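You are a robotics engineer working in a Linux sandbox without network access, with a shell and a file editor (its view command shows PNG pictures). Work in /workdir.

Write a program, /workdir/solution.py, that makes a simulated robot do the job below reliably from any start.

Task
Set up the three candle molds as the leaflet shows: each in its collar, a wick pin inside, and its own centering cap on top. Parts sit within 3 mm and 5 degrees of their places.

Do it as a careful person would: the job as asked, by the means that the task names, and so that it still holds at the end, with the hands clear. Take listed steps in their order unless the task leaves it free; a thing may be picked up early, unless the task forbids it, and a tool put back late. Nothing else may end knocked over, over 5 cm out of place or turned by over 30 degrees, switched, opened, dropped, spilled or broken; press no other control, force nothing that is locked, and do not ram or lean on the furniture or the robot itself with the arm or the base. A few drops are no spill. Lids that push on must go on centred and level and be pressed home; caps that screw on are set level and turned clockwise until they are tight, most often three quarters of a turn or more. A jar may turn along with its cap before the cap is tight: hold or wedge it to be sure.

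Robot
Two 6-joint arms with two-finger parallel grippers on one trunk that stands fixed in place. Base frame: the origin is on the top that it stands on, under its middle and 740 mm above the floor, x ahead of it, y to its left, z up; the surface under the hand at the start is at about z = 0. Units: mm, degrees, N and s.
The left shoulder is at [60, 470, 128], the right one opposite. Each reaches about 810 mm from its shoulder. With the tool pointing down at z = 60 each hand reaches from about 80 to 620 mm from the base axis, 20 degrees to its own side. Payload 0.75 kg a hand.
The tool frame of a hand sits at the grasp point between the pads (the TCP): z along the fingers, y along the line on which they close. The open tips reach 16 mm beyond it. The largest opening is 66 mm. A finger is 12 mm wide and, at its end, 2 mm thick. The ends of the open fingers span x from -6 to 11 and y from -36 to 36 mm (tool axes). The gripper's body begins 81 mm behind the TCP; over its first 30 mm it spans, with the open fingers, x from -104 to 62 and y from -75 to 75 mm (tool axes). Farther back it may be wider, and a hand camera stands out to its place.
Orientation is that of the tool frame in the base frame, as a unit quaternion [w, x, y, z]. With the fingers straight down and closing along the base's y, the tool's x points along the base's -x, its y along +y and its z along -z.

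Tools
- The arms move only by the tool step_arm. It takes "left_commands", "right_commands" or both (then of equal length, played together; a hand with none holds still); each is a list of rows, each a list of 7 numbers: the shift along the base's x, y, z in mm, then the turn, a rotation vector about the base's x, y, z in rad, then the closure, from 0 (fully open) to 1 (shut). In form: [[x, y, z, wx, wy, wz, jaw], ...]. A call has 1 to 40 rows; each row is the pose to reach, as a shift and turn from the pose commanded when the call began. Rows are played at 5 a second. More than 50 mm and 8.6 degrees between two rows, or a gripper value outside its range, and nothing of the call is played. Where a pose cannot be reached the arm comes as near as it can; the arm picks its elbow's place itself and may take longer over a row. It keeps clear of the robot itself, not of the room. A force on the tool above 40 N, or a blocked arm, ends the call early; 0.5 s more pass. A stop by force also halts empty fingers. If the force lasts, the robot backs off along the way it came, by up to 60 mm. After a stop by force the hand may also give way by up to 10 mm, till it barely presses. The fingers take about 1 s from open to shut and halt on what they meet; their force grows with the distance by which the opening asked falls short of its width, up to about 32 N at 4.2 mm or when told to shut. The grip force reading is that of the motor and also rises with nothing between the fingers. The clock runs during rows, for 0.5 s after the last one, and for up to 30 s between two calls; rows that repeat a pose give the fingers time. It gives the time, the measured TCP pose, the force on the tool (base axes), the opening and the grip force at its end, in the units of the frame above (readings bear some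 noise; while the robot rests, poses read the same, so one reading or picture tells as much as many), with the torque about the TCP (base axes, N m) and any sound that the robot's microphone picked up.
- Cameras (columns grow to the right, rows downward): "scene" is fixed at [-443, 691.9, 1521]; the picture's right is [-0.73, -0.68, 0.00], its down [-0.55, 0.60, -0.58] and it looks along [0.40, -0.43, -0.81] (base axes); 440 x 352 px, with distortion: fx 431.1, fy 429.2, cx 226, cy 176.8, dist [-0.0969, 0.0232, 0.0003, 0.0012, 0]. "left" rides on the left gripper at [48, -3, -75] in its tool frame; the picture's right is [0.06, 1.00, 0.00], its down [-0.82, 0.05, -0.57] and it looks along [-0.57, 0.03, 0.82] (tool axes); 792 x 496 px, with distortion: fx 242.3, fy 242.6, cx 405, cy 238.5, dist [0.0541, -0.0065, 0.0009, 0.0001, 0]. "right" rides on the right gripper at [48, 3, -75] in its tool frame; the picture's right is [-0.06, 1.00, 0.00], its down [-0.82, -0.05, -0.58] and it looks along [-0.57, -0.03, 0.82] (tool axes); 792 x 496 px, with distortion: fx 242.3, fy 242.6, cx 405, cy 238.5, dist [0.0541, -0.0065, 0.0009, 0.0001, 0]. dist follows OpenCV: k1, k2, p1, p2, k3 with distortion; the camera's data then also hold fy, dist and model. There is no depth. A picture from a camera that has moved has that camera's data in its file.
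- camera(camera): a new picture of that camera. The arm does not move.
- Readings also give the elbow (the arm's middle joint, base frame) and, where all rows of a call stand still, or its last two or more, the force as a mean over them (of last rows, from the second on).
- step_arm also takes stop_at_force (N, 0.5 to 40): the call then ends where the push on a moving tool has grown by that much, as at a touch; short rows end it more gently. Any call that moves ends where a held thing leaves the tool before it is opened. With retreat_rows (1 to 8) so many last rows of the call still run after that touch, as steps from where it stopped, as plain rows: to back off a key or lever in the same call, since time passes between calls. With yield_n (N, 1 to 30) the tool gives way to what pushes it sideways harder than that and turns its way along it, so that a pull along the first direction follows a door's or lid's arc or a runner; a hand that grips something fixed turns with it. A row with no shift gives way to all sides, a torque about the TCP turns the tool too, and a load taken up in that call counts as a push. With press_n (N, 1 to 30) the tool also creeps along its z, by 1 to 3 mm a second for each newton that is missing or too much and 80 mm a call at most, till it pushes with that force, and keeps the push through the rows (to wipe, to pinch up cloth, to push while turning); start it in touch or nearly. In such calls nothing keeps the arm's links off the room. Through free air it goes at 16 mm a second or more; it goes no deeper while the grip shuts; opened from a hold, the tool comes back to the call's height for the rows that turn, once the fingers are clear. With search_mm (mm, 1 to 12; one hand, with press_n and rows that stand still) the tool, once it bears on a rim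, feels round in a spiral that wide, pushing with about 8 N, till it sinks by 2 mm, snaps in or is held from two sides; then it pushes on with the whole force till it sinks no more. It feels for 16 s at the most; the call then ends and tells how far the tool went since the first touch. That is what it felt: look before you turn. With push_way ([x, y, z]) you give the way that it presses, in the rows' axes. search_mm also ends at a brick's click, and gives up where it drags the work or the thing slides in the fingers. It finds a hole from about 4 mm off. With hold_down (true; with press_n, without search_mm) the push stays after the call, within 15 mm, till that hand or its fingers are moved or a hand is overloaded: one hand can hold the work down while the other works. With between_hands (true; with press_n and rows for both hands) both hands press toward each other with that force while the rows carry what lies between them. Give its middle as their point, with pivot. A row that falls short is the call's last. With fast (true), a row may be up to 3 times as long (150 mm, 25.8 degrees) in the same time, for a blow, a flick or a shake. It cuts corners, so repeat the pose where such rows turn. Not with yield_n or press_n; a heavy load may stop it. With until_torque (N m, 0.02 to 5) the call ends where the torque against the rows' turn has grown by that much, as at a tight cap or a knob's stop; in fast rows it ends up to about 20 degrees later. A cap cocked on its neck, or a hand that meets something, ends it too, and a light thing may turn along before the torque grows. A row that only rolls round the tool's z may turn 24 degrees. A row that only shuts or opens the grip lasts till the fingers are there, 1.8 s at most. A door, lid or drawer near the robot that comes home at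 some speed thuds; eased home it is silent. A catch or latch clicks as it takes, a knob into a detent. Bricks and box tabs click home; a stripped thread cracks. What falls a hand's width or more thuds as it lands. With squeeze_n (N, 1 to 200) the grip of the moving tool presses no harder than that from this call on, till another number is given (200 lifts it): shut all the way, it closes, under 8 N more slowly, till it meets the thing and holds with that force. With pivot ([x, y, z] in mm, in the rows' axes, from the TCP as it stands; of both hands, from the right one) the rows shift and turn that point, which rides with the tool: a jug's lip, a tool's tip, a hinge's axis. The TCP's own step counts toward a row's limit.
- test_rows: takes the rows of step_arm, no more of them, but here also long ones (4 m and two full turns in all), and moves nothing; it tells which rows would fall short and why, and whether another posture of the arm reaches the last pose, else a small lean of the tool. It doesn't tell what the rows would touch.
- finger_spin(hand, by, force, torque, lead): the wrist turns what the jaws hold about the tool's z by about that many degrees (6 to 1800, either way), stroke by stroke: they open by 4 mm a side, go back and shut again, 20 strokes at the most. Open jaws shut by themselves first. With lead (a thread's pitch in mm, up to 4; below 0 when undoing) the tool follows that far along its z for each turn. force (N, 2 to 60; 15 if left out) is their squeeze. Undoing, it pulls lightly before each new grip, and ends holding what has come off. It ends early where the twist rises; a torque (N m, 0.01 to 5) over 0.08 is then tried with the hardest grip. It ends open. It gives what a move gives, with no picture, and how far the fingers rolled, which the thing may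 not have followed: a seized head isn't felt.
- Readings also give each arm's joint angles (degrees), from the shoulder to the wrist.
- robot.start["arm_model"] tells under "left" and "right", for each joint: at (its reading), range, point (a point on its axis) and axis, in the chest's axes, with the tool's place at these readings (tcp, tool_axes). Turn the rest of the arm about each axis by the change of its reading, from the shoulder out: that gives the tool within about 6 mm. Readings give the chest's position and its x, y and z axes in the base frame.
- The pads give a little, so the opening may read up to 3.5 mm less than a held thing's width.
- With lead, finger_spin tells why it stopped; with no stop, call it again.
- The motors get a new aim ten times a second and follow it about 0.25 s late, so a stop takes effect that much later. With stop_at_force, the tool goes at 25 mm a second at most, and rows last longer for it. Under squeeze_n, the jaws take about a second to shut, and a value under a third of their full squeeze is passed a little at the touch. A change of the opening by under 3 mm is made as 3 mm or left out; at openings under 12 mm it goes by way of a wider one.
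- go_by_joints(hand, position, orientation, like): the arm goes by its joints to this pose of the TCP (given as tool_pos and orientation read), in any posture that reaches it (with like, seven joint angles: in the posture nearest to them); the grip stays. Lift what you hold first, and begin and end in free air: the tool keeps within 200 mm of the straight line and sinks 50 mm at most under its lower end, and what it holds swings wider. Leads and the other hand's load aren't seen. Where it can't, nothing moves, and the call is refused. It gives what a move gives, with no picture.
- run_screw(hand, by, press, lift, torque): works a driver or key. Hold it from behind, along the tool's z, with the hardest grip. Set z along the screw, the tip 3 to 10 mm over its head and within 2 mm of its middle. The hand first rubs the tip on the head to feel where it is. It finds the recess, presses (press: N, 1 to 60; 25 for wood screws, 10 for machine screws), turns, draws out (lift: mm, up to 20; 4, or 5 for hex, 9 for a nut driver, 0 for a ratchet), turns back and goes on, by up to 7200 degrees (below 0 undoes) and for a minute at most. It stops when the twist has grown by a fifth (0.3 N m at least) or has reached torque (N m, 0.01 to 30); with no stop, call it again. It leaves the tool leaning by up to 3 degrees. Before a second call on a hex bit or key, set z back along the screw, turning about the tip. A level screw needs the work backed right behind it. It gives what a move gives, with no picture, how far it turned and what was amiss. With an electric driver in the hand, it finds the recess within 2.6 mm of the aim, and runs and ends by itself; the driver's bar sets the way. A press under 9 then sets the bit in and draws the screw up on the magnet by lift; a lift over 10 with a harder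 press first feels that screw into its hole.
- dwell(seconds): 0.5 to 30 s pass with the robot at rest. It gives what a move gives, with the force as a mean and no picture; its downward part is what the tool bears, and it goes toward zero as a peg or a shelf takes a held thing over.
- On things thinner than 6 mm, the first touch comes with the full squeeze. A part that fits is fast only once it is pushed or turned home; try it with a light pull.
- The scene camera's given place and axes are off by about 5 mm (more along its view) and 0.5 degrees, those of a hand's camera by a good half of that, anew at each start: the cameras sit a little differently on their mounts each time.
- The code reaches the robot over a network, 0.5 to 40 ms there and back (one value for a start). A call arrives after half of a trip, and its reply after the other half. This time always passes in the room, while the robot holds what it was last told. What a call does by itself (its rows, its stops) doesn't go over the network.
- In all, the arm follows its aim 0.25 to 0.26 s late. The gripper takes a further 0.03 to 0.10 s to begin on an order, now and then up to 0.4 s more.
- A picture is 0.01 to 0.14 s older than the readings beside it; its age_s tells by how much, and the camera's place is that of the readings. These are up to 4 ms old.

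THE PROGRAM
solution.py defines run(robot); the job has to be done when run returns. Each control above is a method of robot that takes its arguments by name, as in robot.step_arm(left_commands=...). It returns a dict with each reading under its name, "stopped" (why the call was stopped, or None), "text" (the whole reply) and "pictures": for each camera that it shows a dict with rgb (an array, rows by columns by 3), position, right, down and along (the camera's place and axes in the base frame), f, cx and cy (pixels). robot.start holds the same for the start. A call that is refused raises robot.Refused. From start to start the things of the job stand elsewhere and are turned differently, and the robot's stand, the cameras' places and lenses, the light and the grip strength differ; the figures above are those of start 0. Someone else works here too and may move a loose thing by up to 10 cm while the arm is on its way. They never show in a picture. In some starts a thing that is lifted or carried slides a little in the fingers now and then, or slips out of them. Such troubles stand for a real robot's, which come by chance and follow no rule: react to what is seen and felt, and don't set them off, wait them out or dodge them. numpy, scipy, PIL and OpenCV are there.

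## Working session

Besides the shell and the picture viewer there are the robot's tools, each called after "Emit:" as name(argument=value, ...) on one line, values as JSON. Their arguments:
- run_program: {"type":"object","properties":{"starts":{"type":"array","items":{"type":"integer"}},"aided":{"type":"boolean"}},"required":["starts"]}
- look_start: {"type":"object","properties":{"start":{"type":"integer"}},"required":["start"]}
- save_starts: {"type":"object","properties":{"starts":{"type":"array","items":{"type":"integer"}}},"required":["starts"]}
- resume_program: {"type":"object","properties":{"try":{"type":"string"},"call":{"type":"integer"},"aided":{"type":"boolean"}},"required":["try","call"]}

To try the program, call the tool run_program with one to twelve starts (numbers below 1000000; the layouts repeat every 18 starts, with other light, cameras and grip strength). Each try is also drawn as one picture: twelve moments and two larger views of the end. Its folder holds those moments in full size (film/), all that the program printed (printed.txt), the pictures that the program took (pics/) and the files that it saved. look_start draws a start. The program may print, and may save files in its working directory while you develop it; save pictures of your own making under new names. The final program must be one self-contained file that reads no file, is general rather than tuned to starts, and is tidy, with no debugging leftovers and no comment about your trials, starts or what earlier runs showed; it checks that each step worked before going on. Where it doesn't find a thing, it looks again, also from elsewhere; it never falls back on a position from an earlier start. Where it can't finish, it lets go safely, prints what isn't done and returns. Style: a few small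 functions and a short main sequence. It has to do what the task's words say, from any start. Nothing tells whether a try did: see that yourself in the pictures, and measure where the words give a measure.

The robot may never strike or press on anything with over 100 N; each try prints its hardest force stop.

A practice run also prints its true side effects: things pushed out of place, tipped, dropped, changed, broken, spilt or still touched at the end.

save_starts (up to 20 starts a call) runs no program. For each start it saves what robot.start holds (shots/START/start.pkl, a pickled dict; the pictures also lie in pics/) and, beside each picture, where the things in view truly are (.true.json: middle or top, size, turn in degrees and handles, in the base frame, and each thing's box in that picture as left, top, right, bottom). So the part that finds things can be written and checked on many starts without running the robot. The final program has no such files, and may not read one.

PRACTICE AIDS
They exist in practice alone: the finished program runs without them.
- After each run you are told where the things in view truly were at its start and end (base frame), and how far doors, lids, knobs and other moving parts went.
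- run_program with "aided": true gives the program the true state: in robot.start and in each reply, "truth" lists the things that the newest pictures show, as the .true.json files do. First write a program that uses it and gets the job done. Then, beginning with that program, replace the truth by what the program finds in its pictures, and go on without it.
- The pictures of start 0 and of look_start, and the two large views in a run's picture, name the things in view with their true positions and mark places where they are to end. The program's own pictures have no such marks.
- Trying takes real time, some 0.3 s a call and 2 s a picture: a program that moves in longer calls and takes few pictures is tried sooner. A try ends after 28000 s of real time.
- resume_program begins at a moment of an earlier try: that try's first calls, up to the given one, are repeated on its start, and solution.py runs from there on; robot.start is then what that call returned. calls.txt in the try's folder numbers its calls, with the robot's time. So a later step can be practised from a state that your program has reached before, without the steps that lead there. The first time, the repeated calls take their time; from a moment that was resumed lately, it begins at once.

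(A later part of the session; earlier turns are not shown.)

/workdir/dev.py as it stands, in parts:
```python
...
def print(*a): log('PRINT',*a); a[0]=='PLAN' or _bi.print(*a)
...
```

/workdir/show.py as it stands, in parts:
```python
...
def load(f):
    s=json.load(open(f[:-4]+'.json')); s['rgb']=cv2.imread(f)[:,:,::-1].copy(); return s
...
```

```bash
cd /workdir; cat src/e_job.py; cat dev.py; cat build.sh
```

```text
# ---------------------------------------------------------------- the bench

SEAT_Z = {"mold": 10, "pin": 4, "cap": 56}
LIFT = {"mold": 11, "pin": 62, "cap": 49}
ENTRIES = {"mold": [(11, 7)], "pin": [(62, 56)], "cap": [(42, 30)]}
LOOKOUTS = ((8, 250), (-15, 380), (-40, 250), (-40, 380), (-65, 380), (-90, 250))
OFFSET_SPREAD = np.array([2, 0.6, 0.7, 3, 1.3, 2.3])


class Bench:
    """The two hands and what is known of the things on the table."""

    def __init__(self, robot):
        self.hands = [Hand(robot, name) for name in ("left", "right")]
        self.plate = Thing("plate")
        self.parts = [Thing(kind, "round" if kind == "pin" else shape) for kind in SEAT_Z for shape in SIDES]
        self.fixed = posts(self.hands)

    def known(self, *but):
        return [thing for thing in (self.plate, *self.parts) if thing.pose is not None and thing not in but]

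    def obstacles(self, *but):
        return np.concatenate([self.fixed, *map(outline_from_above, self.known(*but))])

    def stack(self, shape):
        """The parts that are already in place at a collar."""
        return [part for part in self.parts if part.seat == shape]

    def base(self, kind, shape):
        """What a part is set into or onto."""
        return self.plate if kind == "mold" else self.stack(shape)[0]

    def seat(self, kind, shape):
        return self.base(kind, shape).pose @ pose((COLLAR_X[shape] * (kind == "mold"), 0, SEAT_Z[kind]))


def travel(bench, hand, goal):
    hand.move(*route(hand, goal, bench.obstacles(hand.load)), pace=14 if hand.load else 28)


def park(bench, hand):
    if strides(hand.pose, lookout(hand, *LOOKOUTS[0]), 40, 20) > 1:
        travel(bench, hand, lookout(hand, *LOOKOUTS[0]))


def take_turn(bench, hand):
    """Get the other hand out of this one's way."""
    park(bench, bench.hands[hand is bench.hands[0]])


def look_from(bench, hand, goal):
    travel(bench, hand, goal)
    return hand.look()


def measure(bench, view, thing, doubt, least=0.3):
    """Correct a thing's pose from a picture."""
    mask = view.clear([other for other in bench.known(thing) if top(other) > top(thing) + 1
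                       and thing is not view.hand.load])
    for scale in (1, 2.5):
        quality, seen = fit(view, thing, thing.pose, scale * np.array(doubt), mask, tries=3)
        if quality > least:
            thing.pose = seen
            return
    raise Trouble(f"the {thing} is not where it should be")


def measure_load(bench, view):
    hand = view.hand
    measure(bench, view, hand.load, (2, 2, 2, 2))
    hand.grip = inv(hand.load.pose) @ hand.pose


# ---------------------------------------------------------------- the survey

def calibrate_camera(view):
    """Find how a camera sits on its mount from the fingers in its picture."""
    hand, fingers = view.hand, Thing("fingers", view.opening)
    quality, tool = fit(view, fingers, hand.pose, (3, 3, 0.25, 0.25), view.clear(fingers=False), tries=5)
    if quality > 0.6:
        hand.eye = inv(tool) @ view.pose


def adjust(bench, sights):
    """Find the joint offsets and the plate's pose that best explain these fits of the plate."""
    seen = [(view, inv(view.pose) @ place) for view, place in sights]

    def errors(values):
        for hand, shares in zip(bench.hands, values[3:].reshape(2, 6)):
            hand.offsets = shares * OFFSET_SPREAD
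        bench.plate.pose = pose((*values[:2], 0), (0, 0, values[2]))
        misses = [as_step(inv(bench.plate.pose) @ view.pose @ place) for view, place in seen]
        return np.r_[values[3:], np.ravel(np.array(misses) / (1.5, 1.5, 1.5, 0.6, 0.4, 0.3))]

    start = np.r_[sights[0][1][:2, 3], heading(sights[0][1]), np.zeros(12)]
    errors(least_squares(errors, start, loss="soft_l1", f_scale=2).x)


def calibrate_arms(bench, views):
    """Find the plate, and calibrate both arms on it."""
    plate, fits = bench.plate, []
    for view in views:
        for _, guess in candidates([view], plate, (220, 0), (350, 450), 1):
            fits.append(max(((*fit(view, plate, guess @ spin(yaw), (6, 12, 3, 3), view.clear(), 3), view)
                             for yaw in (0, 180)), key=first))
    fits = sorted((found for found in fits if found[0] > 0.4), key=first, reverse=True)
    if fits:
        adjust(bench, [(view, place) for _, place, view in fits if strides(place, fits[0][1], 70, 12) < 1])
        fits = [(*fit(view, plate, plate.pose, (2, 2, 1, 1), view.clear(), 3), view) for view in views]
        adjust(bench, [(view, place) for quality, place, view in fits if quality > 0.75 * max(map(first, fits))
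                       or quality > 0.45])


def overlook(bench, shift):
    """Pictures of the whole table by both hands; `shift` varies the points of view."""
    views = []
    for hand in bench.hands:
        take_turn(bench, hand)
        views += [look_from(bench, hand, lookout(hand, azimuth - shift, radius)) for azimuth, radius in LOOKOUTS]
    return views


def find_parts(bench, views, middle=(240, 0), span=(380, 720)):
    for part in bench.parts:
        if part.pose is None:
            part.pose = identify(views, part, middle, span, bench.known())


def survey(bench):
    for hand in bench.hands:
        hand.wake()
        hand.move(hand.drawn_in(rise(270 - hand.pose[2, 3]) @ hand.pose), pace=25)
    for hand in bench.hands:
        calibrate_camera(look_from(bench, hand, lookout(hand, *LOOKOUTS[0])))
    views = []
    for shift in (0, 10, 18):
        if bench.plate.pose is None:
            views += overlook(bench, shift)
            calibrate_arms(bench, views)
    if bench.plate.pose is None:
        raise Trouble("the plate was not found")
    shoulders = np.array([hand.shoulder[:2] for hand in bench.hands])
    points = scenery(views)
    bench.fixed = np.r_[bench.fixed, points[norm(points[:, None, :2] - shoulders, axis=2).min(1) > 260]]
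    for hand in bench.hands[::-1]:
        take_turn(bench, hand)
        for x, yaw in ((-60, -25), (60, 25)):
            views.append(look_from(bench, hand, station(hand, apply(bench.plate.pose, (x, 0, 175)), yaw=yaw)))
    calibrate_arms(bench, views)
    find_parts(bench, views)


def search(bench, part, near):
    """Look for a part: round the place where it was last seen, then all over the table."""
    if near is not None:
        hand = min(bench.hands, key=lambda hand: norm((near - hand.shoulder)[:2]))
        take_turn(bench, hand)
        views = []
        for yaw in (0, 60, -60):
            views.append(look_from(bench, hand, station(hand, near * (1, 1, 0) + (0, 0, 210), yaw=yaw)))
            find_parts(bench, views, near, (220, 220))
            if part.pose is not None:
                return
    for shift in (10, 0):
        find_parts(bench, overlook(bench, shift))
        if part.pose is not None:
            return
    raise Trouble(f"the {part} was not found")


# ---------------------------------------------------------------- handling

def ease(bench, part, place, lift, points):
    """The cost of holding a part at a place, by hand and style."""
    return np.array([[best_turn(hand, part, place, grip, lift, points)[0] + cost / 2
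                      for cost, grip in styles(part)] for hand in bench.hands])


def free_spots(bench, points):
    """Poses on the bare table, those first that both hands reach best."""
    spots = np.mgrid[60:500:20, -300:301:20, 0:1].reshape(3, -1).T
    spots = [spot for spot in spots if norm(points[:, :2] - spot[:2], axis=1).min() > 55]
    spots.sort(key=lambda spot: max(norm(spot - hand.shoulder) for hand in bench.hands))
    return [pose(spot) for spot in spots[:60:2]]


def plan(bench, part, shape):
    """The cheapest way to a part's seat: its cost, the hand and style, and a spot to stop at, if needed."""
    points = bench.obstacles(part, *bench.stack(shape))
    landing = ease(bench, part, bench.seat(part.kind, shape), LIFT[part.kind] + 15, points)
    points = bench.obstacles(part)
    taking = ease(bench, part, part.pose, 35, points)
    options = [((taking + landing).min(), taking + landing, None)]
    if options[0][0] > 14:
        for spot in free_spots(bench, points):
            stop = ease(bench, part, spot, 35, points)
            way = norm(gap(part.pose, spot)[:3]) + norm(gap(spot, bench.seat(part.kind, shape))[:3])
            options.append(((taking + stop).min() + (stop + landing).min() + 8 + way / 200, taking + stop, spot))
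    cost, costs, spot = min(options, key=first)
    hand, style = np.unravel_index(costs.argmin(), costs.shape)
    return cost, bench.hands[hand], styles(part)[style][1], spot


def backed(hand, tool, distance):
    return hand.drawn_in(tool @ rise(-distance))


def pick(bench, hand, part, style):
    """Take hold of a part, looking again till it is seen where the hand expects it."""
    above = HEIGHT[part.kind] - GRIP_Z[part.kind]
    turn = best_turn(hand, part, part.pose, style, 35, bench.obstacles(part))[1]
    take_turn(bench, hand)
    travel(bench, hand, backed(hand, part.pose @ turn @ style, above + 45))
    for look in range(4):
        expected = part.pose
        measure(bench, hand.look(), part, (3, 1.5, 0.8, 3))
        if look and strides(expected, part.pose, 3, 4) < 1:
            break
        hand.move(backed(hand, part.pose @ turn @ style, above + 12), pace=14)
    hand.settle(backed(hand, part.pose @ turn @ style, above + 6))
    hand.settle(part.pose @ turn @ style)
    hand.set_jaws(0)
    if abs(hand.opening - (ROD if part.kind == "pin" else WIDTH[part.kind])) > 5:
        raise Trouble(f"the fingers missed the {part}")
    hand.load, hand.grip = part, inv(part.pose) @ hand.pose
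    hand.move(hand.drawn_in(rise(15) @ hand.pose))
    measure_load(bench, hand.look())


def approach(bench, hand, place, lift, points):
    """Carry the load to above a place, and give the turn in which it is to land there."""
    turn = best_turn(hand, hand.load, place, hand.grip, lift, points)[1]
    if turn is None:
        raise Trouble(f"the {hand.load} can't be set down as it is held")
    travel(bench, hand, hand.drawn_in(rise(lift + 7) @ place @ turn @ hand.grip))
    return turn


def release(hand):
    part = hand.load
    hand.set_jaws(OPEN)
    hand.load = None
    hand.move(backed(hand, hand.pose, HEIGHT[part.kind] - GRIP_Z[part.kind] + 35), pace=12)


def set_down(bench, hand, spot):
    part = hand.load
    turn = approach(bench, hand, spot, 10, bench.obstacles(part))
    measure_load(bench, hand.look())
    landing = spot @ turn @ hand.grip
    hand.settle(rise(4) @ landing)
    hand.dip(landing[2, 3] - 8)
    release(hand)
    measure(bench, hand.look(), part, (3, 3, 2, 3))


def lower_in(bench, hand, shape):
    """Line the load up over its seat and lower it in."""
    part, kind = hand.load, hand.load.kind
    turn = approach(bench, hand, bench.seat(kind, shape), LIFT[kind] + 15, bench.obstacles(part, *bench.stack(shape)))
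    view = hand.look()
    measure_load(bench, view)
    measure(bench, view, bench.base(kind, shape), (2, 1.5, 0.4, 1.5))
    seat = bench.seat(kind, shape)
    landing = seat @ turn @ hand.grip
    for entry, inside in ENTRIES[kind]:
        hand.settle(hand.true_pose(hand.swung(hand.inverse(rise(entry) @ landing) - hand.offsets, 6 + LIFT[kind] - entry)))
        hand.trim(apply(seat, (0, 0, entry)), 1.2 if kind == "mold" else 0.6)
        if hand.dip(landing[2, 3] + inside) > 2.5:
            raise Trouble(f"the {part} did not go in")
    hand.move(rise(1.5) @ landing, pace=4)
    if hand.dip(landing[2, 3] - 4) > 6.5:
        raise Trouble(f"the {part} did not go all the way down")


def insert(bench, hand, shape):
    part = hand.load
    for tries_left in (3, 2, 1, 0):
        try:
            lower_in(bench, hand, shape)
            break
        except Trouble as trouble:
            print(trouble)
            if not (tries_left and hand.load):
                raise
    release(hand)
    part.seat = shape
    view = hand.look()
    measure(bench, view, part, (1.5, 2, 0.6, 1.5), 0.1)


def recover(bench, hand, part):
    """Get the hand empty and clear after some trouble, and find the part again."""
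    if hand.load:
        points = bench.obstacles(part)
        spots = [spot for spot in free_spots(bench, points) if best_turn(hand, part, spot, hand.grip, 10, points)[0] < 20]
        set_down(bench, hand, min(spots, key=lambda spot: norm(gap(spot, part.pose)[:3])))
        return
    hand.set_jaws(OPEN)
    hand.move(backed(hand, hand.pose, 50), pace=12)
    near, part.pose, part.seat = part.pose[:3, 3], None, None
    search(bench, part, near)


def install(bench, kind, shape):
    for _ in range(8):
        parts = [part for part in bench.parts if part.kind == kind and not part.seat and (kind == "pin" or part.shape == shape)]
        cost, hand, style, spot, part = min(((*plan(bench, part, shape), part) for part in parts), key=first)
        print("PLAN", part, shape, cost, hand.name, lean(style @ DOWN), None if spot is None else spot[:2, 3])
        try:
            pick(bench, hand, part, style)
            if spot is None:
                return insert(bench, hand, shape)
            set_down(bench, hand, spot)
        except Trouble as trouble:
            print(trouble)
            recover(bench, hand, part)


def run(robot):
    bench = Bench(robot)
    survey(bench)
    for kind in SEAT_Z:
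        for shape in SIDES:
            install(bench, kind, shape)
    for hand in bench.hands:
        park(bench, hand)


# ======== dev only ========
import pickle as _pk, os as _os, copy as _cp, traceback as _tb, time as _tm, builtins as _bi
np.set_printoptions(suppress=True, precision=1, linewidth=200)
_LOG=open('log.txt','w'); _fits=[]; _n=[0]; _t=[0]; _calls=[0]; _truth={}; _depth=[0]; _T0=_tm.time(); _aim=[None]
def log(*a): _LOG.write(f'{_t[0]:6.1f} c{_calls[0]:<4}'+'  '*_depth[0]+' '.join(f'{x:.2f}' if isinstance(x,float) else str(x) for x in a)+'\n'); _LOG.flush()
def print(*a): log('PRINT',*a); a[0]=='PLAN' or _bi.print(*a)
_look=Hand.look; _fit=fit; _run=run; _call=Hand.call
def _l(self):
    v=_look(self); _n[0]+=1; _calls[0]+=1; v.n=_n[0]; log('[pic',v.n,self.name,']'); return v
Hand.look=_l
def _c(self,control,aim,**k):
    def ctl(**k):
        _calls[0]+=1; r=control(**k); _t[0]=r['t']
        for line in r['text'].split('\n'):
            if 'short' in line or 'sound' in line or 'heard' in line or 'stopped' in line: log('!!',line)
        return r
    _call(self,ctl,aim,**k)
    if _aim[0] is not None and self.load: log('.',gap(_aim[0],self.load.pose),'F',self.push,'w',self.opening)
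Hand.call=_c
def fit(view,thing,guess,doubt,mask,*a,**k):
    out=_fit(view,thing,guess,doubt,mask,*a,**k)
    if hasattr(view,'n'):
        h=view.hand
        _fits.append(dict(n=view.n,hand=h.name,cam=view.pose,eye=h.eye,opening=view.opening,kind=thing.kind,shape=thing.shape,seat=thing.seat,guess=guess,doubt=doubt,mask=cv2.imencode('.png',(mask>0).astype(np.uint8))[1],out=out,held=thing is h.load,ctx=_ctx[-1]))
        if _ctx[-1] not in('calibrate_arms','find_parts'): log('fit',thing,'held' if thing is h.load else '',thing.seat or '','q',float(out[0]),gap(guess,out[1]))
    return out
_ctx=['']
def _wrap(name,show=lambda *a:(),after=lambda r,*a:()):
    f=globals()[name]
    def g(*a,**k):
        log(name.upper(),*show(*a)); _depth[0]+=1; _ctx.append(name); t=_tm.time()
        try:
            r=f(*a,**k); x=after(r,*a)
            if x or _tm.time()-t>8: log('->',*x,f'({_tm.time()-t:.0f}s)')
            return r
        except Trouble as e: log('TROUBLE',e); raise
        finally: _depth[0]-=1; _ctx.pop(); _aim[0]=None if name in('lower_in','set_down') else _aim[0]
    globals()[name]=g
_wrap('calibrate_arms',after=lambda r,b,v:(None if b.plate.pose is None else as_step(b.plate.pose),*[h.offsets for h in b.hands]))
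_wrap('find_parts',after=lambda r,b,*a:[f'{p}:{None if p.pose is None else p.pose[:3,3].round()}' for p in b.parts if not p.seat])
_wrap('pick',lambda b,h,p,s:(h.name,p,p.pose[:3,3]),lambda r,b,h,p,s:('width',h.opening))
_wrap('lower_in'); _wrap('recover'); _wrap('insert',lambda b,h,s:(h.name,h.load,s)); _wrap('set_down',lambda b,h,s:(h.name,h.load,s[:3,3])); _wrap('search',lambda b,p,n:(p,n))
_wrap('plan',lambda b,p,s:(p,s),lambda r,*a:(float(r[0]),))
def _m(name):
    f=getattr(Hand,name)
    def g(self,*a,**k):
        if name=='trim': _aim[0]=pose(a[0])@spin(heading(self.load.pose))
        if _aim[0] is not None: log(name)
        r=f(self,*a,**k)
        if name=='dip': log('dip ->',float(r),'F',self.push)
        if name=='settle': log('settled',gap(a[0],self.pose))
        return r
    setattr(Hand,name,g)
for _k in('trim','dip','settle','set_jaws'): _m(_k)
def run(robot):
    try: _run(robot)
    except Exception: log(_tb.format_exc()); _bi.print(_tb.format_exc()[-300:])
    finally: _pk.dump(_fits,open('fits.pkl','wb')); log('END real',_tm.time()-_T0)
cat src/a_base.py src/b_vision.py src/c_arm.py src/d_plan.py src/e_job.py > solution.py
[ "$1" = final ] || cat dev.py >> solution.py
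python3 -m py_compile solution.py
```

```bash
cd /workdir; grep -n -E "INSERT|TROUBLE|PRINT|RECOVER|SEARCH" runs/018_start2/log.txt | head -70; ls runs/018_start2 | head
```

```text
29:  67.3 c42  PRINT PLAN round mold round 11.09 right 0.00 [200.   0.]
34:  94.9 c45    TROUBLE the round mold is not where it should be
35:  94.9 c45  PRINT the round mold is not where it should be
36:  94.9 c45  RECOVER
37:  99.0 c47    SEARCH round mold [ 343.6 -350.6   -1.3]
43:  99.9 c49  PRINT PLAN round mold round 11.05 right 0.00 [200.   0.]
64: 127.0 c68  PRINT PLAN round mold round 0.25 left 0.00 None
75: 147.4 c78  INSERT left round mold round
99: 164.7 c93  PRINT PLAN square mold square 3.72 right 10.00 None
110: 181.9 c103 INSERT right square mold square
138: 200.7 c121 PRINT PLAN hexagon mold hexagon 1.47 right 0.00 None
149: 211.3 c130 INSERT right hexagon mold hexagon
178: 228.1 c146 PRINT PLAN pin round 0.38 left 0.00 None
189: 244.2 c156 INSERT left pin round
210: 268.2 c169     TROUBLE the pin did not go all the way down
211: 268.2 c169   PRINT the pin did not go all the way down
234: 289.9 c186     TROUBLE the pin did not go all the way down
235: 289.9 c186   PRINT the pin did not go all the way down
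262: 312.9 c203 PRINT PLAN pin square 0.31 left 0.00 None
273: 324.0 c212 INSERT left pin square
282: 335.6 c219     TROUBLE the left arm stopped: stopped in row 4 (left hand): the held thing left the tool; the commanded pose is now the measured one
283: 335.6 c219   PRINT the left arm stopped: stopped in row 4 (left hand): the held thing left the tool; the commanded pose is now the measured one
284: 335.6 c219   TROUBLE the left arm stopped: stopped in row 4 (left hand): the held thing left the tool; the commanded pose is now the measured one
285: 335.6 c219 PRINT the left arm stopped: stopped in row 4 (left hand): the held thing left the tool; the commanded pose is now the measured one
286: 335.6 c219 RECOVER
287: 339.4 c221   SEARCH pin [311.1  58.4  79.8]
325: 422.9 c278     TROUBLE the pin was not found
326: 422.9 c278   TROUBLE the pin was not found
calls.txt
film
film.png
fits.pkl
log.txt
pics
printed.txt
solution.py
```

```bash
cd /workdir; sed -n 29,44p runs/018_start2/log.txt | cut -c1-220; echo ...; sed -n 178,290p runs/018_start2/log.txt | cut -c1-200
```

```text
  67.3 c42  PRINT PLAN round mold round 11.09 right 0.00 [200.   0.]
  67.3 c42  PICK right round mold [ 343.6 -350.6   -1.3]
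  94.9 c45    [pic 19 right ]
  94.9 c45    fit round mold   q 0.04 [ 3.1  0.9  0.8 -0.   0.  -0.1]
  94.9 c45    fit round mold   q 0.06 [ 1.   4.2  1.   0.1  0.2 -1.2]
  94.9 c45    TROUBLE the round mold is not where it should be
  94.9 c45  PRINT the round mold is not where it should be
  94.9 c45  RECOVER
  99.0 c47    SEARCH round mold [ 343.6 -350.6   -1.3]
  99.9 c49      [pic 20 right ]
  99.9 c49      FIND_PARTS
  99.9 c49        -> round mold:[ 407. -308.   -1.] square mold:[421. -58.  -2.] hexagon mold:[ 302. -213.   -1.] pin:[178. 187.   0.] pin:[ 213. -153.   -0.] pin:[312. 419.   0.] round cap:[220. 313.  -1.] square cap:[1
  99.9 c49  PLAN round mold round
  99.9 c49    -> 11.05 (2s)
  99.9 c49  PRINT PLAN round mold round 11.05 right 0.00 [200.   0.]
  99.9 c49  PICK right round mold [ 406.7 -308.3   -0.8]
...
 228.1 c146 PRINT PLAN pin round 0.38 left 0.00 None
 228.1 c146 PICK left pin [312.4 419.2   0.2]
 237.4 c149   [pic 41 left ]
 237.4 c149   fit pin   q 0.55 [-0.   0.2  1.2  0.1  0.3  0.2]
 238.7 c151   [pic 42 left ]
 238.7 c151   fit pin   q 0.62 [-0.2 -0.   1.  -0.   0.1  0.1]
 239.5 c152   settled [ 0.3 -0.3 -0.4 -0.  -0.   0.1]
 241.0 c153   settled [-0.   1.   0.1 -0.  -0.   0.1]
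 244.2 c156   [pic 43 left ]
 244.2 c156   fit pin held  q 0.59 [-0.  -0.   0.1 -0.1 -0.1  0. ]
 244.2 c156   -> width 2.90 (11s)
 244.2 c156 INSERT left pin round
 244.2 c156   LOWER_IN
 251.6 c158     [pic 44 left ]
 251.6 c158     fit pin held  q 0.51 [-0.2 -0.3  0.4 -0.2  0.1  0. ]
 251.6 c158     fit round mold  round q 0.54 [-0.1  0.7  0.6  0.1  0.2  0. ]
 252.8 c159     settled [-0.4 -0.7 -0.7  0.5  0.4  0.3]
 252.8 c159     trim
 255.2 c160     . [0.  0.4 5.3 0.4 0.2 0.1] F 0.70 w 2.90
 257.5 c161     . [ 1.1 -0.9  5.4  0.1 -0.   0.1] F -0.80 w 2.90
 259.8 c162     . [ 0.7 -0.1  6.2  0.3 -0.  -0. ] F 0.60 w 2.90
 259.8 c162     dip
 260.5 c163     . [ 0.5 -0.5  5.5  0.3  0.1 -0.1] F 1.00 w 2.90
 261.2 c164     . [ 0.3 -0.4  1.5  0.6  0.4 -0. ] F -0.70 w 2.90
 262.0 c165     . [ 0.5 -0.7  0.2  0.7  0.6 -0. ] F 1.80 w 2.90
 262.7 c166     . [ 0.4 -0.2 -3.9  1.2  0.8 -0. ] F -0.30 w 2.90
 263.4 c167     . [-0.4 -0.1 -6.2  1.4  1.1 -0. ] F -0.50 w 2.90
 263.4 c167     dip -> -0.27 F -0.50
 267.5 c168     . [  0.2  -0.5 -58.4   0.4   0.5  -0.5] F 15.90 w 2.90
 267.5 c168     dip
 268.2 c169     . [  0.7  -0.7 -58.4   0.2   0.3  -0.5] F 17.50 w 2.90
 268.2 c169     dip -> 7.66 F 17.50
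 268.2 c169     TROUBLE the pin did not go all the way down
 268.2 c169   PRINT the pin did not go all the way down
 268.2 c169   LOWER_IN
 270.5 c171     [pic 45 left ]
 270.5 c171     fit pin held  q 0.47 [-1.3  0.1 -0.1  0.2  0.4  0.1]
 270.5 c171     fit round mold  round q 0.57 [-0.2  0.5  0.3  0.1  0.1 -0.1]
 273.3 c174     settled [ 0.9 -0.1  3.2 -0.2 -0.4 -0.2]
 273.3 c174     trim
 275.6 c175     . [ 0.9 -2.6 10.6 -0.4 -0.4 -0.1] F 1.60 w 2.90
 277.9 c176     . [ 1.8 -0.9 10.6 -0.3 -0.3 -0.1] F 1.00 w 2.90
 280.2 c177     . [ 1.1 -1.4  9.9 -0.3 -0.3 -0.1] F -0.10 w 2.90
 280.2 c177     dip
 281.0 c178     . [ 0.8 -1.3  6.2  0.1  0.  -0.1] F -0.30 w 2.90
 281.7 c179     . [ 0.7 -0.8  3.3  0.4  0.2 -0.1] F -0.60 w 2.90
 282.4 c180     . [ 0.1 -0.5 -0.5  0.9  0.7 -0.1] F -1.00 w 2.90
 283.1 c181     . [-0.5 -0.  -4.1  1.4  1.  -0.1] F -1.50 w 2.90
 283.8 c182     . [-0.4  0.1 -4.4  1.5  1.  -0.1] F 0.30 w 2.90
 284.6 c183     . [-0.4  0.3 -4.7  1.5  1.1 -0.2] F -0.10 w 2.90
 285.3 c184     . [-1.   0.8 -8.3  1.9  1.5 -0.1] F -1.80 w 2.90
 285.3 c184     dip -> -2.40 F -1.80
 289.2 c185     . [ -0.5  -1.2 -57.8   0.5   0.6   0.1] F 2.50 w 2.90
 289.2 c185     dip
 289.9 c186     . [ -0.7  -1.5 -58.6   0.4   0.6   0.1] F 12.00 w 2.90
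 289.9 c186     dip -> 7.43 F 12.00
 289.9 c186     TROUBLE the pin did not go all the way down
 289.9 c186   PRINT the pin did not go all the way down
 289.9 c186   LOWER_IN
 292.2 c188     [pic 46 left ]
 292.2 c188     fit pin held  q 0.49 [ 0.1 -0.1 -0.3 -0.1  0.5  0. ]
 292.2 c188     fit round mold  round q 0.55 [-0.3 -0.1  0.6  0.3  0.1 -0.2]
 294.9 c191     settled [-0.1 -0.1 -0.8  0.2  0.5  0.2]
 294.9 c191     trim
 297.3 c192     . [ 1.  -1.5  5.4  0.1  0.3 -0.1] F 1.80 w 2.90
 299.6 c193     . [ 0.6 -0.3  5.7  0.4  0.3 -0.1] F 1.20 w 2.90
 299.6 c193     dip
 300.3 c194     . [ 0.1 -0.5  2.9  0.5  0.6 -0.1] F -0.50 w 2.90
 301.0 c195     . [-0.3 -0.1 -0.6  1.   0.9 -0.1] F 0.40 w 2.90
 301.8 c196     . [-0.7  0.4 -3.1  1.2  1.1 -0.1] F 1.10 w 2.90
 302.5 c197     . [-0.9  0.6 -6.   1.6  1.4 -0.1] F 1.30 w 2.90
 302.5 c197     dip -> -0.12 F 1.30
 306.6 c198     . [ -0.4   0.7 -59.6   1.    0.9  -0.3] F 10.70 w 2.90
 306.6 c198     dip
 307.3 c199     . [ -0.1   0.4 -59.7   0.9   0.8  -0.3] F 15.50 w 2.50
 307.3 c199     dip -> 6.30 F 15.50
 307.3 c199     -> (16s)
 312.9 c203   [pic 47 left ]
 312.9 c203   fit pin  round q 0.36 [-1.2  0.7  0.2 -0.2 -0.1  0.1]
 312.9 c203   -> (61s)
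 312.9 c203 PLAN pin square
 312.9 c203   -> 0.31 (0s)
 312.9 c203 PLAN pin square
 312.9 c203   -> 3.99 (0s)
 312.9 c203 PRINT PLAN pin square 0.31 left 0.00 None
 312.9 c203 PICK left pin [177.6 186.8   0. ]
 317.2 c205   [pic 48 left ]
 317.2 c205   fit pin   q 0.55 [0.7 0.4 1.6 0.4 0.4 0.1]
 318.4 c207   [pic 49 left ]
 318.4 c207   fit pin   q 0.65 [ 0.1  0.6  1.3  0.1 -0.1 -0. ]
 319.2 c208   settled [-0.1  1.  -0.   0.1  0.  -0.2]
 320.8 c209   settled [ 0.7 -1.7 -0.8  0.1  0.  -0.3]
 324.0 c212   [pic 50 left ]
 324.0 c212   fit pin held  q 0.57 [ 0.1 -0.   0.6  0.3  0.4  0.1]
 324.0 c212   -> width 2.90 (9s)
 324.0 c212 INSERT left pin square
 324.0 c212   LOWER_IN
 329.5 c214     [pic 51 left ]
 329.5 c214     fit pin held  q 0.60 [-0.1  0.1  0.2 -0.1 -0.   0.1]
 329.5 c214     fit square mold  square q 0.59 [ 1.3  1.1 -0.4  0.1 -0.1  0.1]
 332.2 c217     settled [ 0.3  0.6 -1.2 -0.1 -0.1  0.4]
 332.2 c217     trim
 334.6 c218     . [-0.9 -1.5  5.  -0.7 -0.4  0. ] F -0.20 w 2.90
 335.6 c219     !! stopped in row 4 (left hand): the held thing left the tool; the commanded pose is now the measured one
 335.6 c219     TROUBLE the left arm stopped: stopped in row 4 (left hand): the held thing left the tool; the commanded pose is now the measured one
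 335.6 c219   PRINT the left arm stopped: stopped in row 4 (left hand): the held thing left the tool; the commanded pose is now the measured one
 335.6 c219   TROUBLE the left arm stopped: stopped in row 4 (left hand): the held thing left the tool; the commanded pose is now the measured one
 335.6 c219 PRINT the left arm stopped: stopped in row 4 (left hand): the held thing left the tool; the commanded pose is now the measured one
 335.6 c219 RECOVER
 339.4 c221   SEARCH pin [311.1  58.4  79.8]
 342.0 c223     [pic 52 left ]
 342.0 c223     FIND_PARTS
 342.0 c223       -> pin:None pin:[ 213. -153.   -0.] round cap:[220. 313.  -1.] square cap:[120.  39.  -1.] hexagon cap:[413. 311.  -0.] (0s)
```

```bash
cd /workdir; cat show.py; sed -n 150,222p runs/018_start2/calls.txt | cut -c1-220 | head -80
```

```text
"""show.py RUNPREFIX n1 n2 ... [-c] [-r] : overlays of logged fits (-c: crop+zoom near the fingers, -r raw)"""
import sys,glob,pickle,json
exec(''.join(open(f'src/{n}.py').read() for n in('a_base','b_vision','c_arm')))
def pics(run):
    fs=sorted([f for f in glob.glob(run+'/pics/*.png') if not f.split('/')[-1].startswith('000_')],key=lambda f:int(f.split('/')[-1].split('_')[0]))
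    return [None]+fs
def load(f):
    s=json.load(open(f[:-4]+'.json')); s['rgb']=cv2.imread(f)[:,:,::-1].copy(); return s
class FH:
    def __init__(s,e): s.joints=None; s.opening=e['opening']; s.eye=e['eye']; s.T=e['cam']@inv(e['eye']); s.load=None
    def true_pose(s,j): return s.T
def mask_of(e): return cv2.imdecode(e['mask'],0).astype(np.float32)
def thing_of(e): return Thing(e['kind'],e['shape'],e['out'][1],e['seat'])
if __name__=='__main__':
    crop='-c' in sys.argv; raw='-r' in sys.argv; k=2 if crop else 1; ims=[]
    for a in sys.argv[1:]:
        if a[0]=='-': continue
        if '_' in a: run=glob.glob('runs/'+a)[0]; F=pickle.load(open(run+'/fits.pkl','rb')); P=pics(run); continue
        n=int(a); shot=load(P[n]); im=cv2.resize(shot['rgb'][:,:,::-1],None,fx=k,fy=k,interpolation=cv2.INTER_CUBIC)
        for e in F:
            if e['n']==n and not raw and e['ctx']!='calibrate_arms':
                v=View(FH(e),shot); C=inv(v.pose)@e['out'][1]; m=mask_of(e)
                u=v.project(apply(C,edge_points(thing_of(e),inv(C)[:3,3],2)[0])); u=u[sample(m,u[None])[0]>.5]
                for q in (u+.5)*k-.5: cv2.circle(im,tuple(np.rint(q*16).astype(int)),8,(255,0,255) if e['held'] else (0,255,0),-1,cv2.LINE_AA,4)
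        if crop: im=im[60:560,560:1060]
        im=im[::-1,::-1].copy(); cv2.putText(im,str(n),(5,25),0,0.8,(0,0,255),2); ims.append(im)
    w=min(len(ims),3 if crop else 2)
    ims+=[ims[0]*0]*(-len(ims)%w)
    cv2.imwrite('tmp/a.png',np.vstack([np.hstack(ims[i:i+w]) for i in range(0,len(ims),w)]))
150 238.7 s step_arm
151 238.7 s camera
152 239.5 s step_arm
153 241.0 s step_arm
154 243.1 s step_arm
155 244.2 s step_arm
156 244.2 s camera
157 251.6 s step_arm
158 251.6 s camera
159 252.8 s step_arm
160 255.2 s step_arm
161 257.5 s step_arm
162 259.8 s step_arm
163 260.5 s step_arm
164 261.2 s step_arm
165 262.0 s step_arm
166 262.7 s step_arm
167 263.4 s step_arm
168 267.5 s step_arm
169 268.2 s step_arm
170 270.5 s step_arm
171 270.6 s camera
172 271.8 s step_arm
173 272.6 s step_arm
174 273.3 s step_arm
175 275.6 s step_arm
176 277.9 s step_arm
177 280.2 s step_arm
178 281.0 s step_arm
179 281.7 s step_arm
180 282.4 s step_arm
181 283.1 s step_arm
182 283.8 s step_arm
183 284.6 s step_arm
184 285.3 s step_arm
185 289.2 s step_arm
186 289.9 s step_arm
187 292.2 s step_arm
188 292.2 s camera
189 293.5 s step_arm
190 294.2 s step_arm
191 294.9 s step_arm
192 297.3 s step_arm
193 299.6 s step_arm
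194 300.3 s step_arm
195 301.0 s step_arm
196 301.8 s step_arm
197 302.5 s step_arm
198 306.6 s step_arm
199 307.3 s step_arm
200 308.0 s step_arm
201 311.0 s step_arm
202 312.9 s step_arm
203 312.9 s camera
204 317.2 s step_arm
205 317.2 s camera
206 318.4 s step_arm
207 318.4 s camera
208 319.2 s step_arm
209 320.8 s step_arm
210 322.9 s step_arm
211 324.0 s step_arm
212 324.0 s camera
213 329.5 s step_arm
214 329.5 s camera
215 330.8 s step_arm
216 331.5 s step_arm
217 332.2 s step_arm
218 334.6 s step_arm
219 335.6 s step_arm
220 337.7 s step_arm
221 339.4 s step_arm
222 342.0 s step_arm
```

View /workdir/runs/018_start2/film.png

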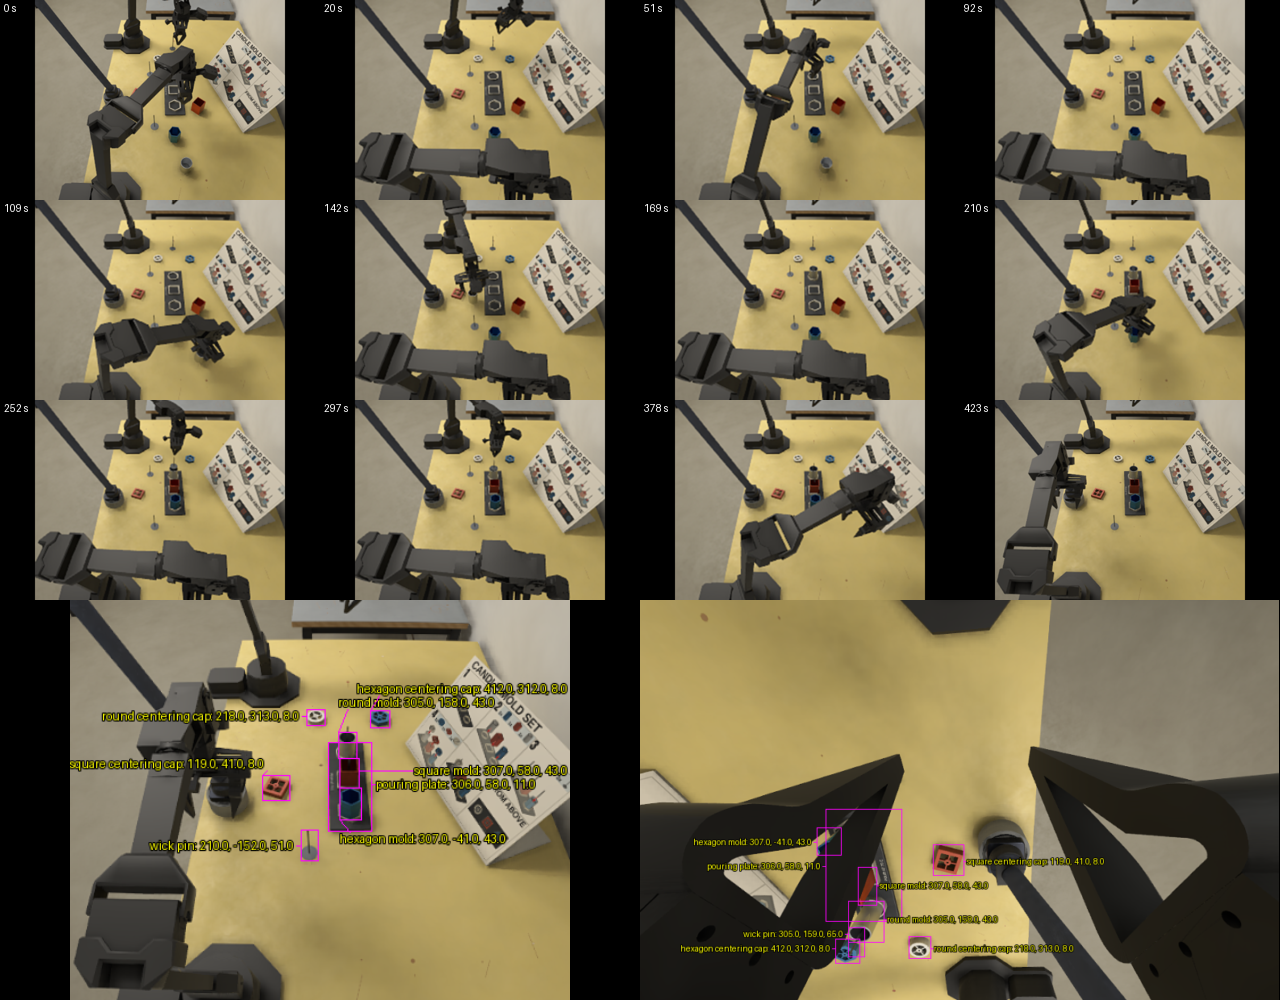

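```bash
cd /workdir; python3 -c "
import json,glob
f=sorted(glob.glob('shots/2/pics/*scene*.true.json')+glob.glob('shots/2/*scene*.true.json'))
print(f)
d=json.load(open(f[0]))
for x in (d if isinstance(d,list) else d.get('things',d)): print(x)
" | cut -c1-330; grep -n -E "INSERT|PICK" runs/018_start1/log.txt | head -60 | tail -32
```

```text
['shots/2/pics/000_scene.true.json']
{'name': 'pouring plate', 'centre': [306.0, 58.0, 11.0], 'size': [300.0, 100.0, 21.0], 'yaw': -89.0, 'tilt': 0, 'foot_top_z': [0.0, 21.0], 'box': [228, 131, 265, 203]}
{'name': 'round mold', 'centre': [340.0, -349.0, 33.0], 'size': [46.0, 46.0, 66.0], 'yaw': 130.0, 'tilt': 0, 'foot_top_z': [0.0, 66.0], 'box': [254, 276, 278, 306]}
{'name': 'wick pin', 'centre': [176.0, 188.0, 51.0], 'size': [38.0, 38.0, 101.0], 'yaw': 164.0, 'tilt': 0, 'foot_top_z': [0.0, 101.0], 'box': [197, 108, 208, 135]}
{'name': 'round centering cap', 'centre': [218.0, 313.0, 8.0], 'size': [55.0, 55.0, 16.0], 'yaw': -155.0, 'tilt': 0, 'foot_top_z': [0.0, 16.0], 'box': [208, 96, 221, 109]}
{'name': 'square mold', 'centre': [419.0, -57.0, 33.0], 'size': [46.0, 46.0, 66.0], 'yaw': -130.0, 'tilt': 0, 'foot_top_z': [0.0, 66.0], 'box': [274, 171, 301, 202]}
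{'name': 'wick pin', 'centre': [311.0, 420.0, 51.0], 'size': [38.0, 38.0, 101.0], 'yaw': -117.0, 'tilt': 0, 'foot_top_z': [0.0, 101.0], 'box': [237, 62, 247, 89]}
{'name': 'square centering cap', 'centre': [119.0, 41.0, 8.0], 'size': [55.0, 55.0, 16.0], 'yaw': 160.0, 'tilt': 0, 'foot_top_z': [0.0, 16.0], 'box': [169, 154, 180, 167]}
{'name': 'hexagon mold', 'centre': [299.0, -212.0, 33.0], 'size': [53.0, 46.0, 66.0], 'yaw': 172.0, 'tilt': 0, 'foot_top_z': [0.0, 66.0], 'box': [235, 222, 257, 252]}
{'name': 'wick pin', 'centre': [210.0, -152.0, 51.0], 'size': [38.0, 38.0, 101.0], 'yaw': 174.0, 'tilt': 0, 'foot_top_z': [0.0, 101.0], 'box': [203, 202, 218, 229]}
{'name': 'hexagon centering cap', 'centre': [412.0, 312.0, 8.0], 'size': [64.0, 55.0, 16.0], 'yaw': 137.0, 'tilt': 0, 'foot_top_z': [0.0, 16.0]}
{'name': 'leaflet', 'centre': [638.0, 41.0, 133.0], 'size': [420.0, 193.0, 265.0], 'yaw': -70.0, 'tilt': 0, 'foot_top_z': [0.0, 265.0], 'box': [303, 47, 459, 234]}
775: 712.3 c509 PICK left pin [159.8 100.4   3.2]
785: 721.0 c518 INSERT left pin round
875: 788.0 c566 PICK left pin [159.7  98.5   3.9]
885: 797.6 c576 INSERT left pin round
992: 890.7 c641 PICK left pin [157.7 102.4   3.6]
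1002: 899.6 c650 INSERT left pin square
1110:1002.0 c723 PICK right pin [138.  -19.3   3.8]
1120:1022.3 c733 INSERT right pin square
1228:1112.7 c795 PICK right pin [138.8 -20.2   5.8]
1238:1121.4 c804 INSERT right pin square
1344:1211.6 c865 PICK right pin [139.4 -19.4   5.1]
1354:1220.8 c875 INSERT right pin square
1467:1328.2 c946 PICK right pin [141.9 -20.9   5.1]
1477:1338.3 c957 INSERT right pin square
1593:1449.0 c1030PICK right pin [140.1 -18.4   5.7]
1603:1457.5 c1039INSERT right pin square
1713:1553.4 c1104PICK right pin [140.9 -18.7   5.1]
1723:1563.3 c1115INSERT right pin square
1832:1656.4 c1180PICK right pin [138.2 -19.8   5.8]
1842:1665.0 c1189INSERT right pin square
1960:1781.9 c1266PICK right pin [140.6 -22.2   5.4]
1970:1794.0 c1278INSERT right pin hexagon
2071:1874.2 c1336PICK right pin [ 119.4 -140.3    4.8]
2081:1884.6 c1345INSERT right pin hexagon
2193:1988.9 c1415PICK right pin [ 118.3 -146.     3.5]
2203:1999.7 c1425INSERT right pin hexagon
2311:2090.1 c1492PICK right pin [ 119.3 -142.3    4.1]
2321:2101.1 c1501INSERT right pin hexagon
2394:2169.8 c1549PICK left round cap [305.6 188.8  -0.5]
2404:2187.1 c1559INSERT left round cap round
2521:2273.4 c1634PICK left round cap [158.  101.2  -0.6]
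2531:2283.3 c1643INSERT left round cap round
```

```bash
cd /workdir; python3 show.py 018_start2 42 43 44 47 51 52 -c; cp tmp/a.png tmp/b.png; python3 show.py 018_start2 52 53 54 55 -r
```

```text
(no output)
```

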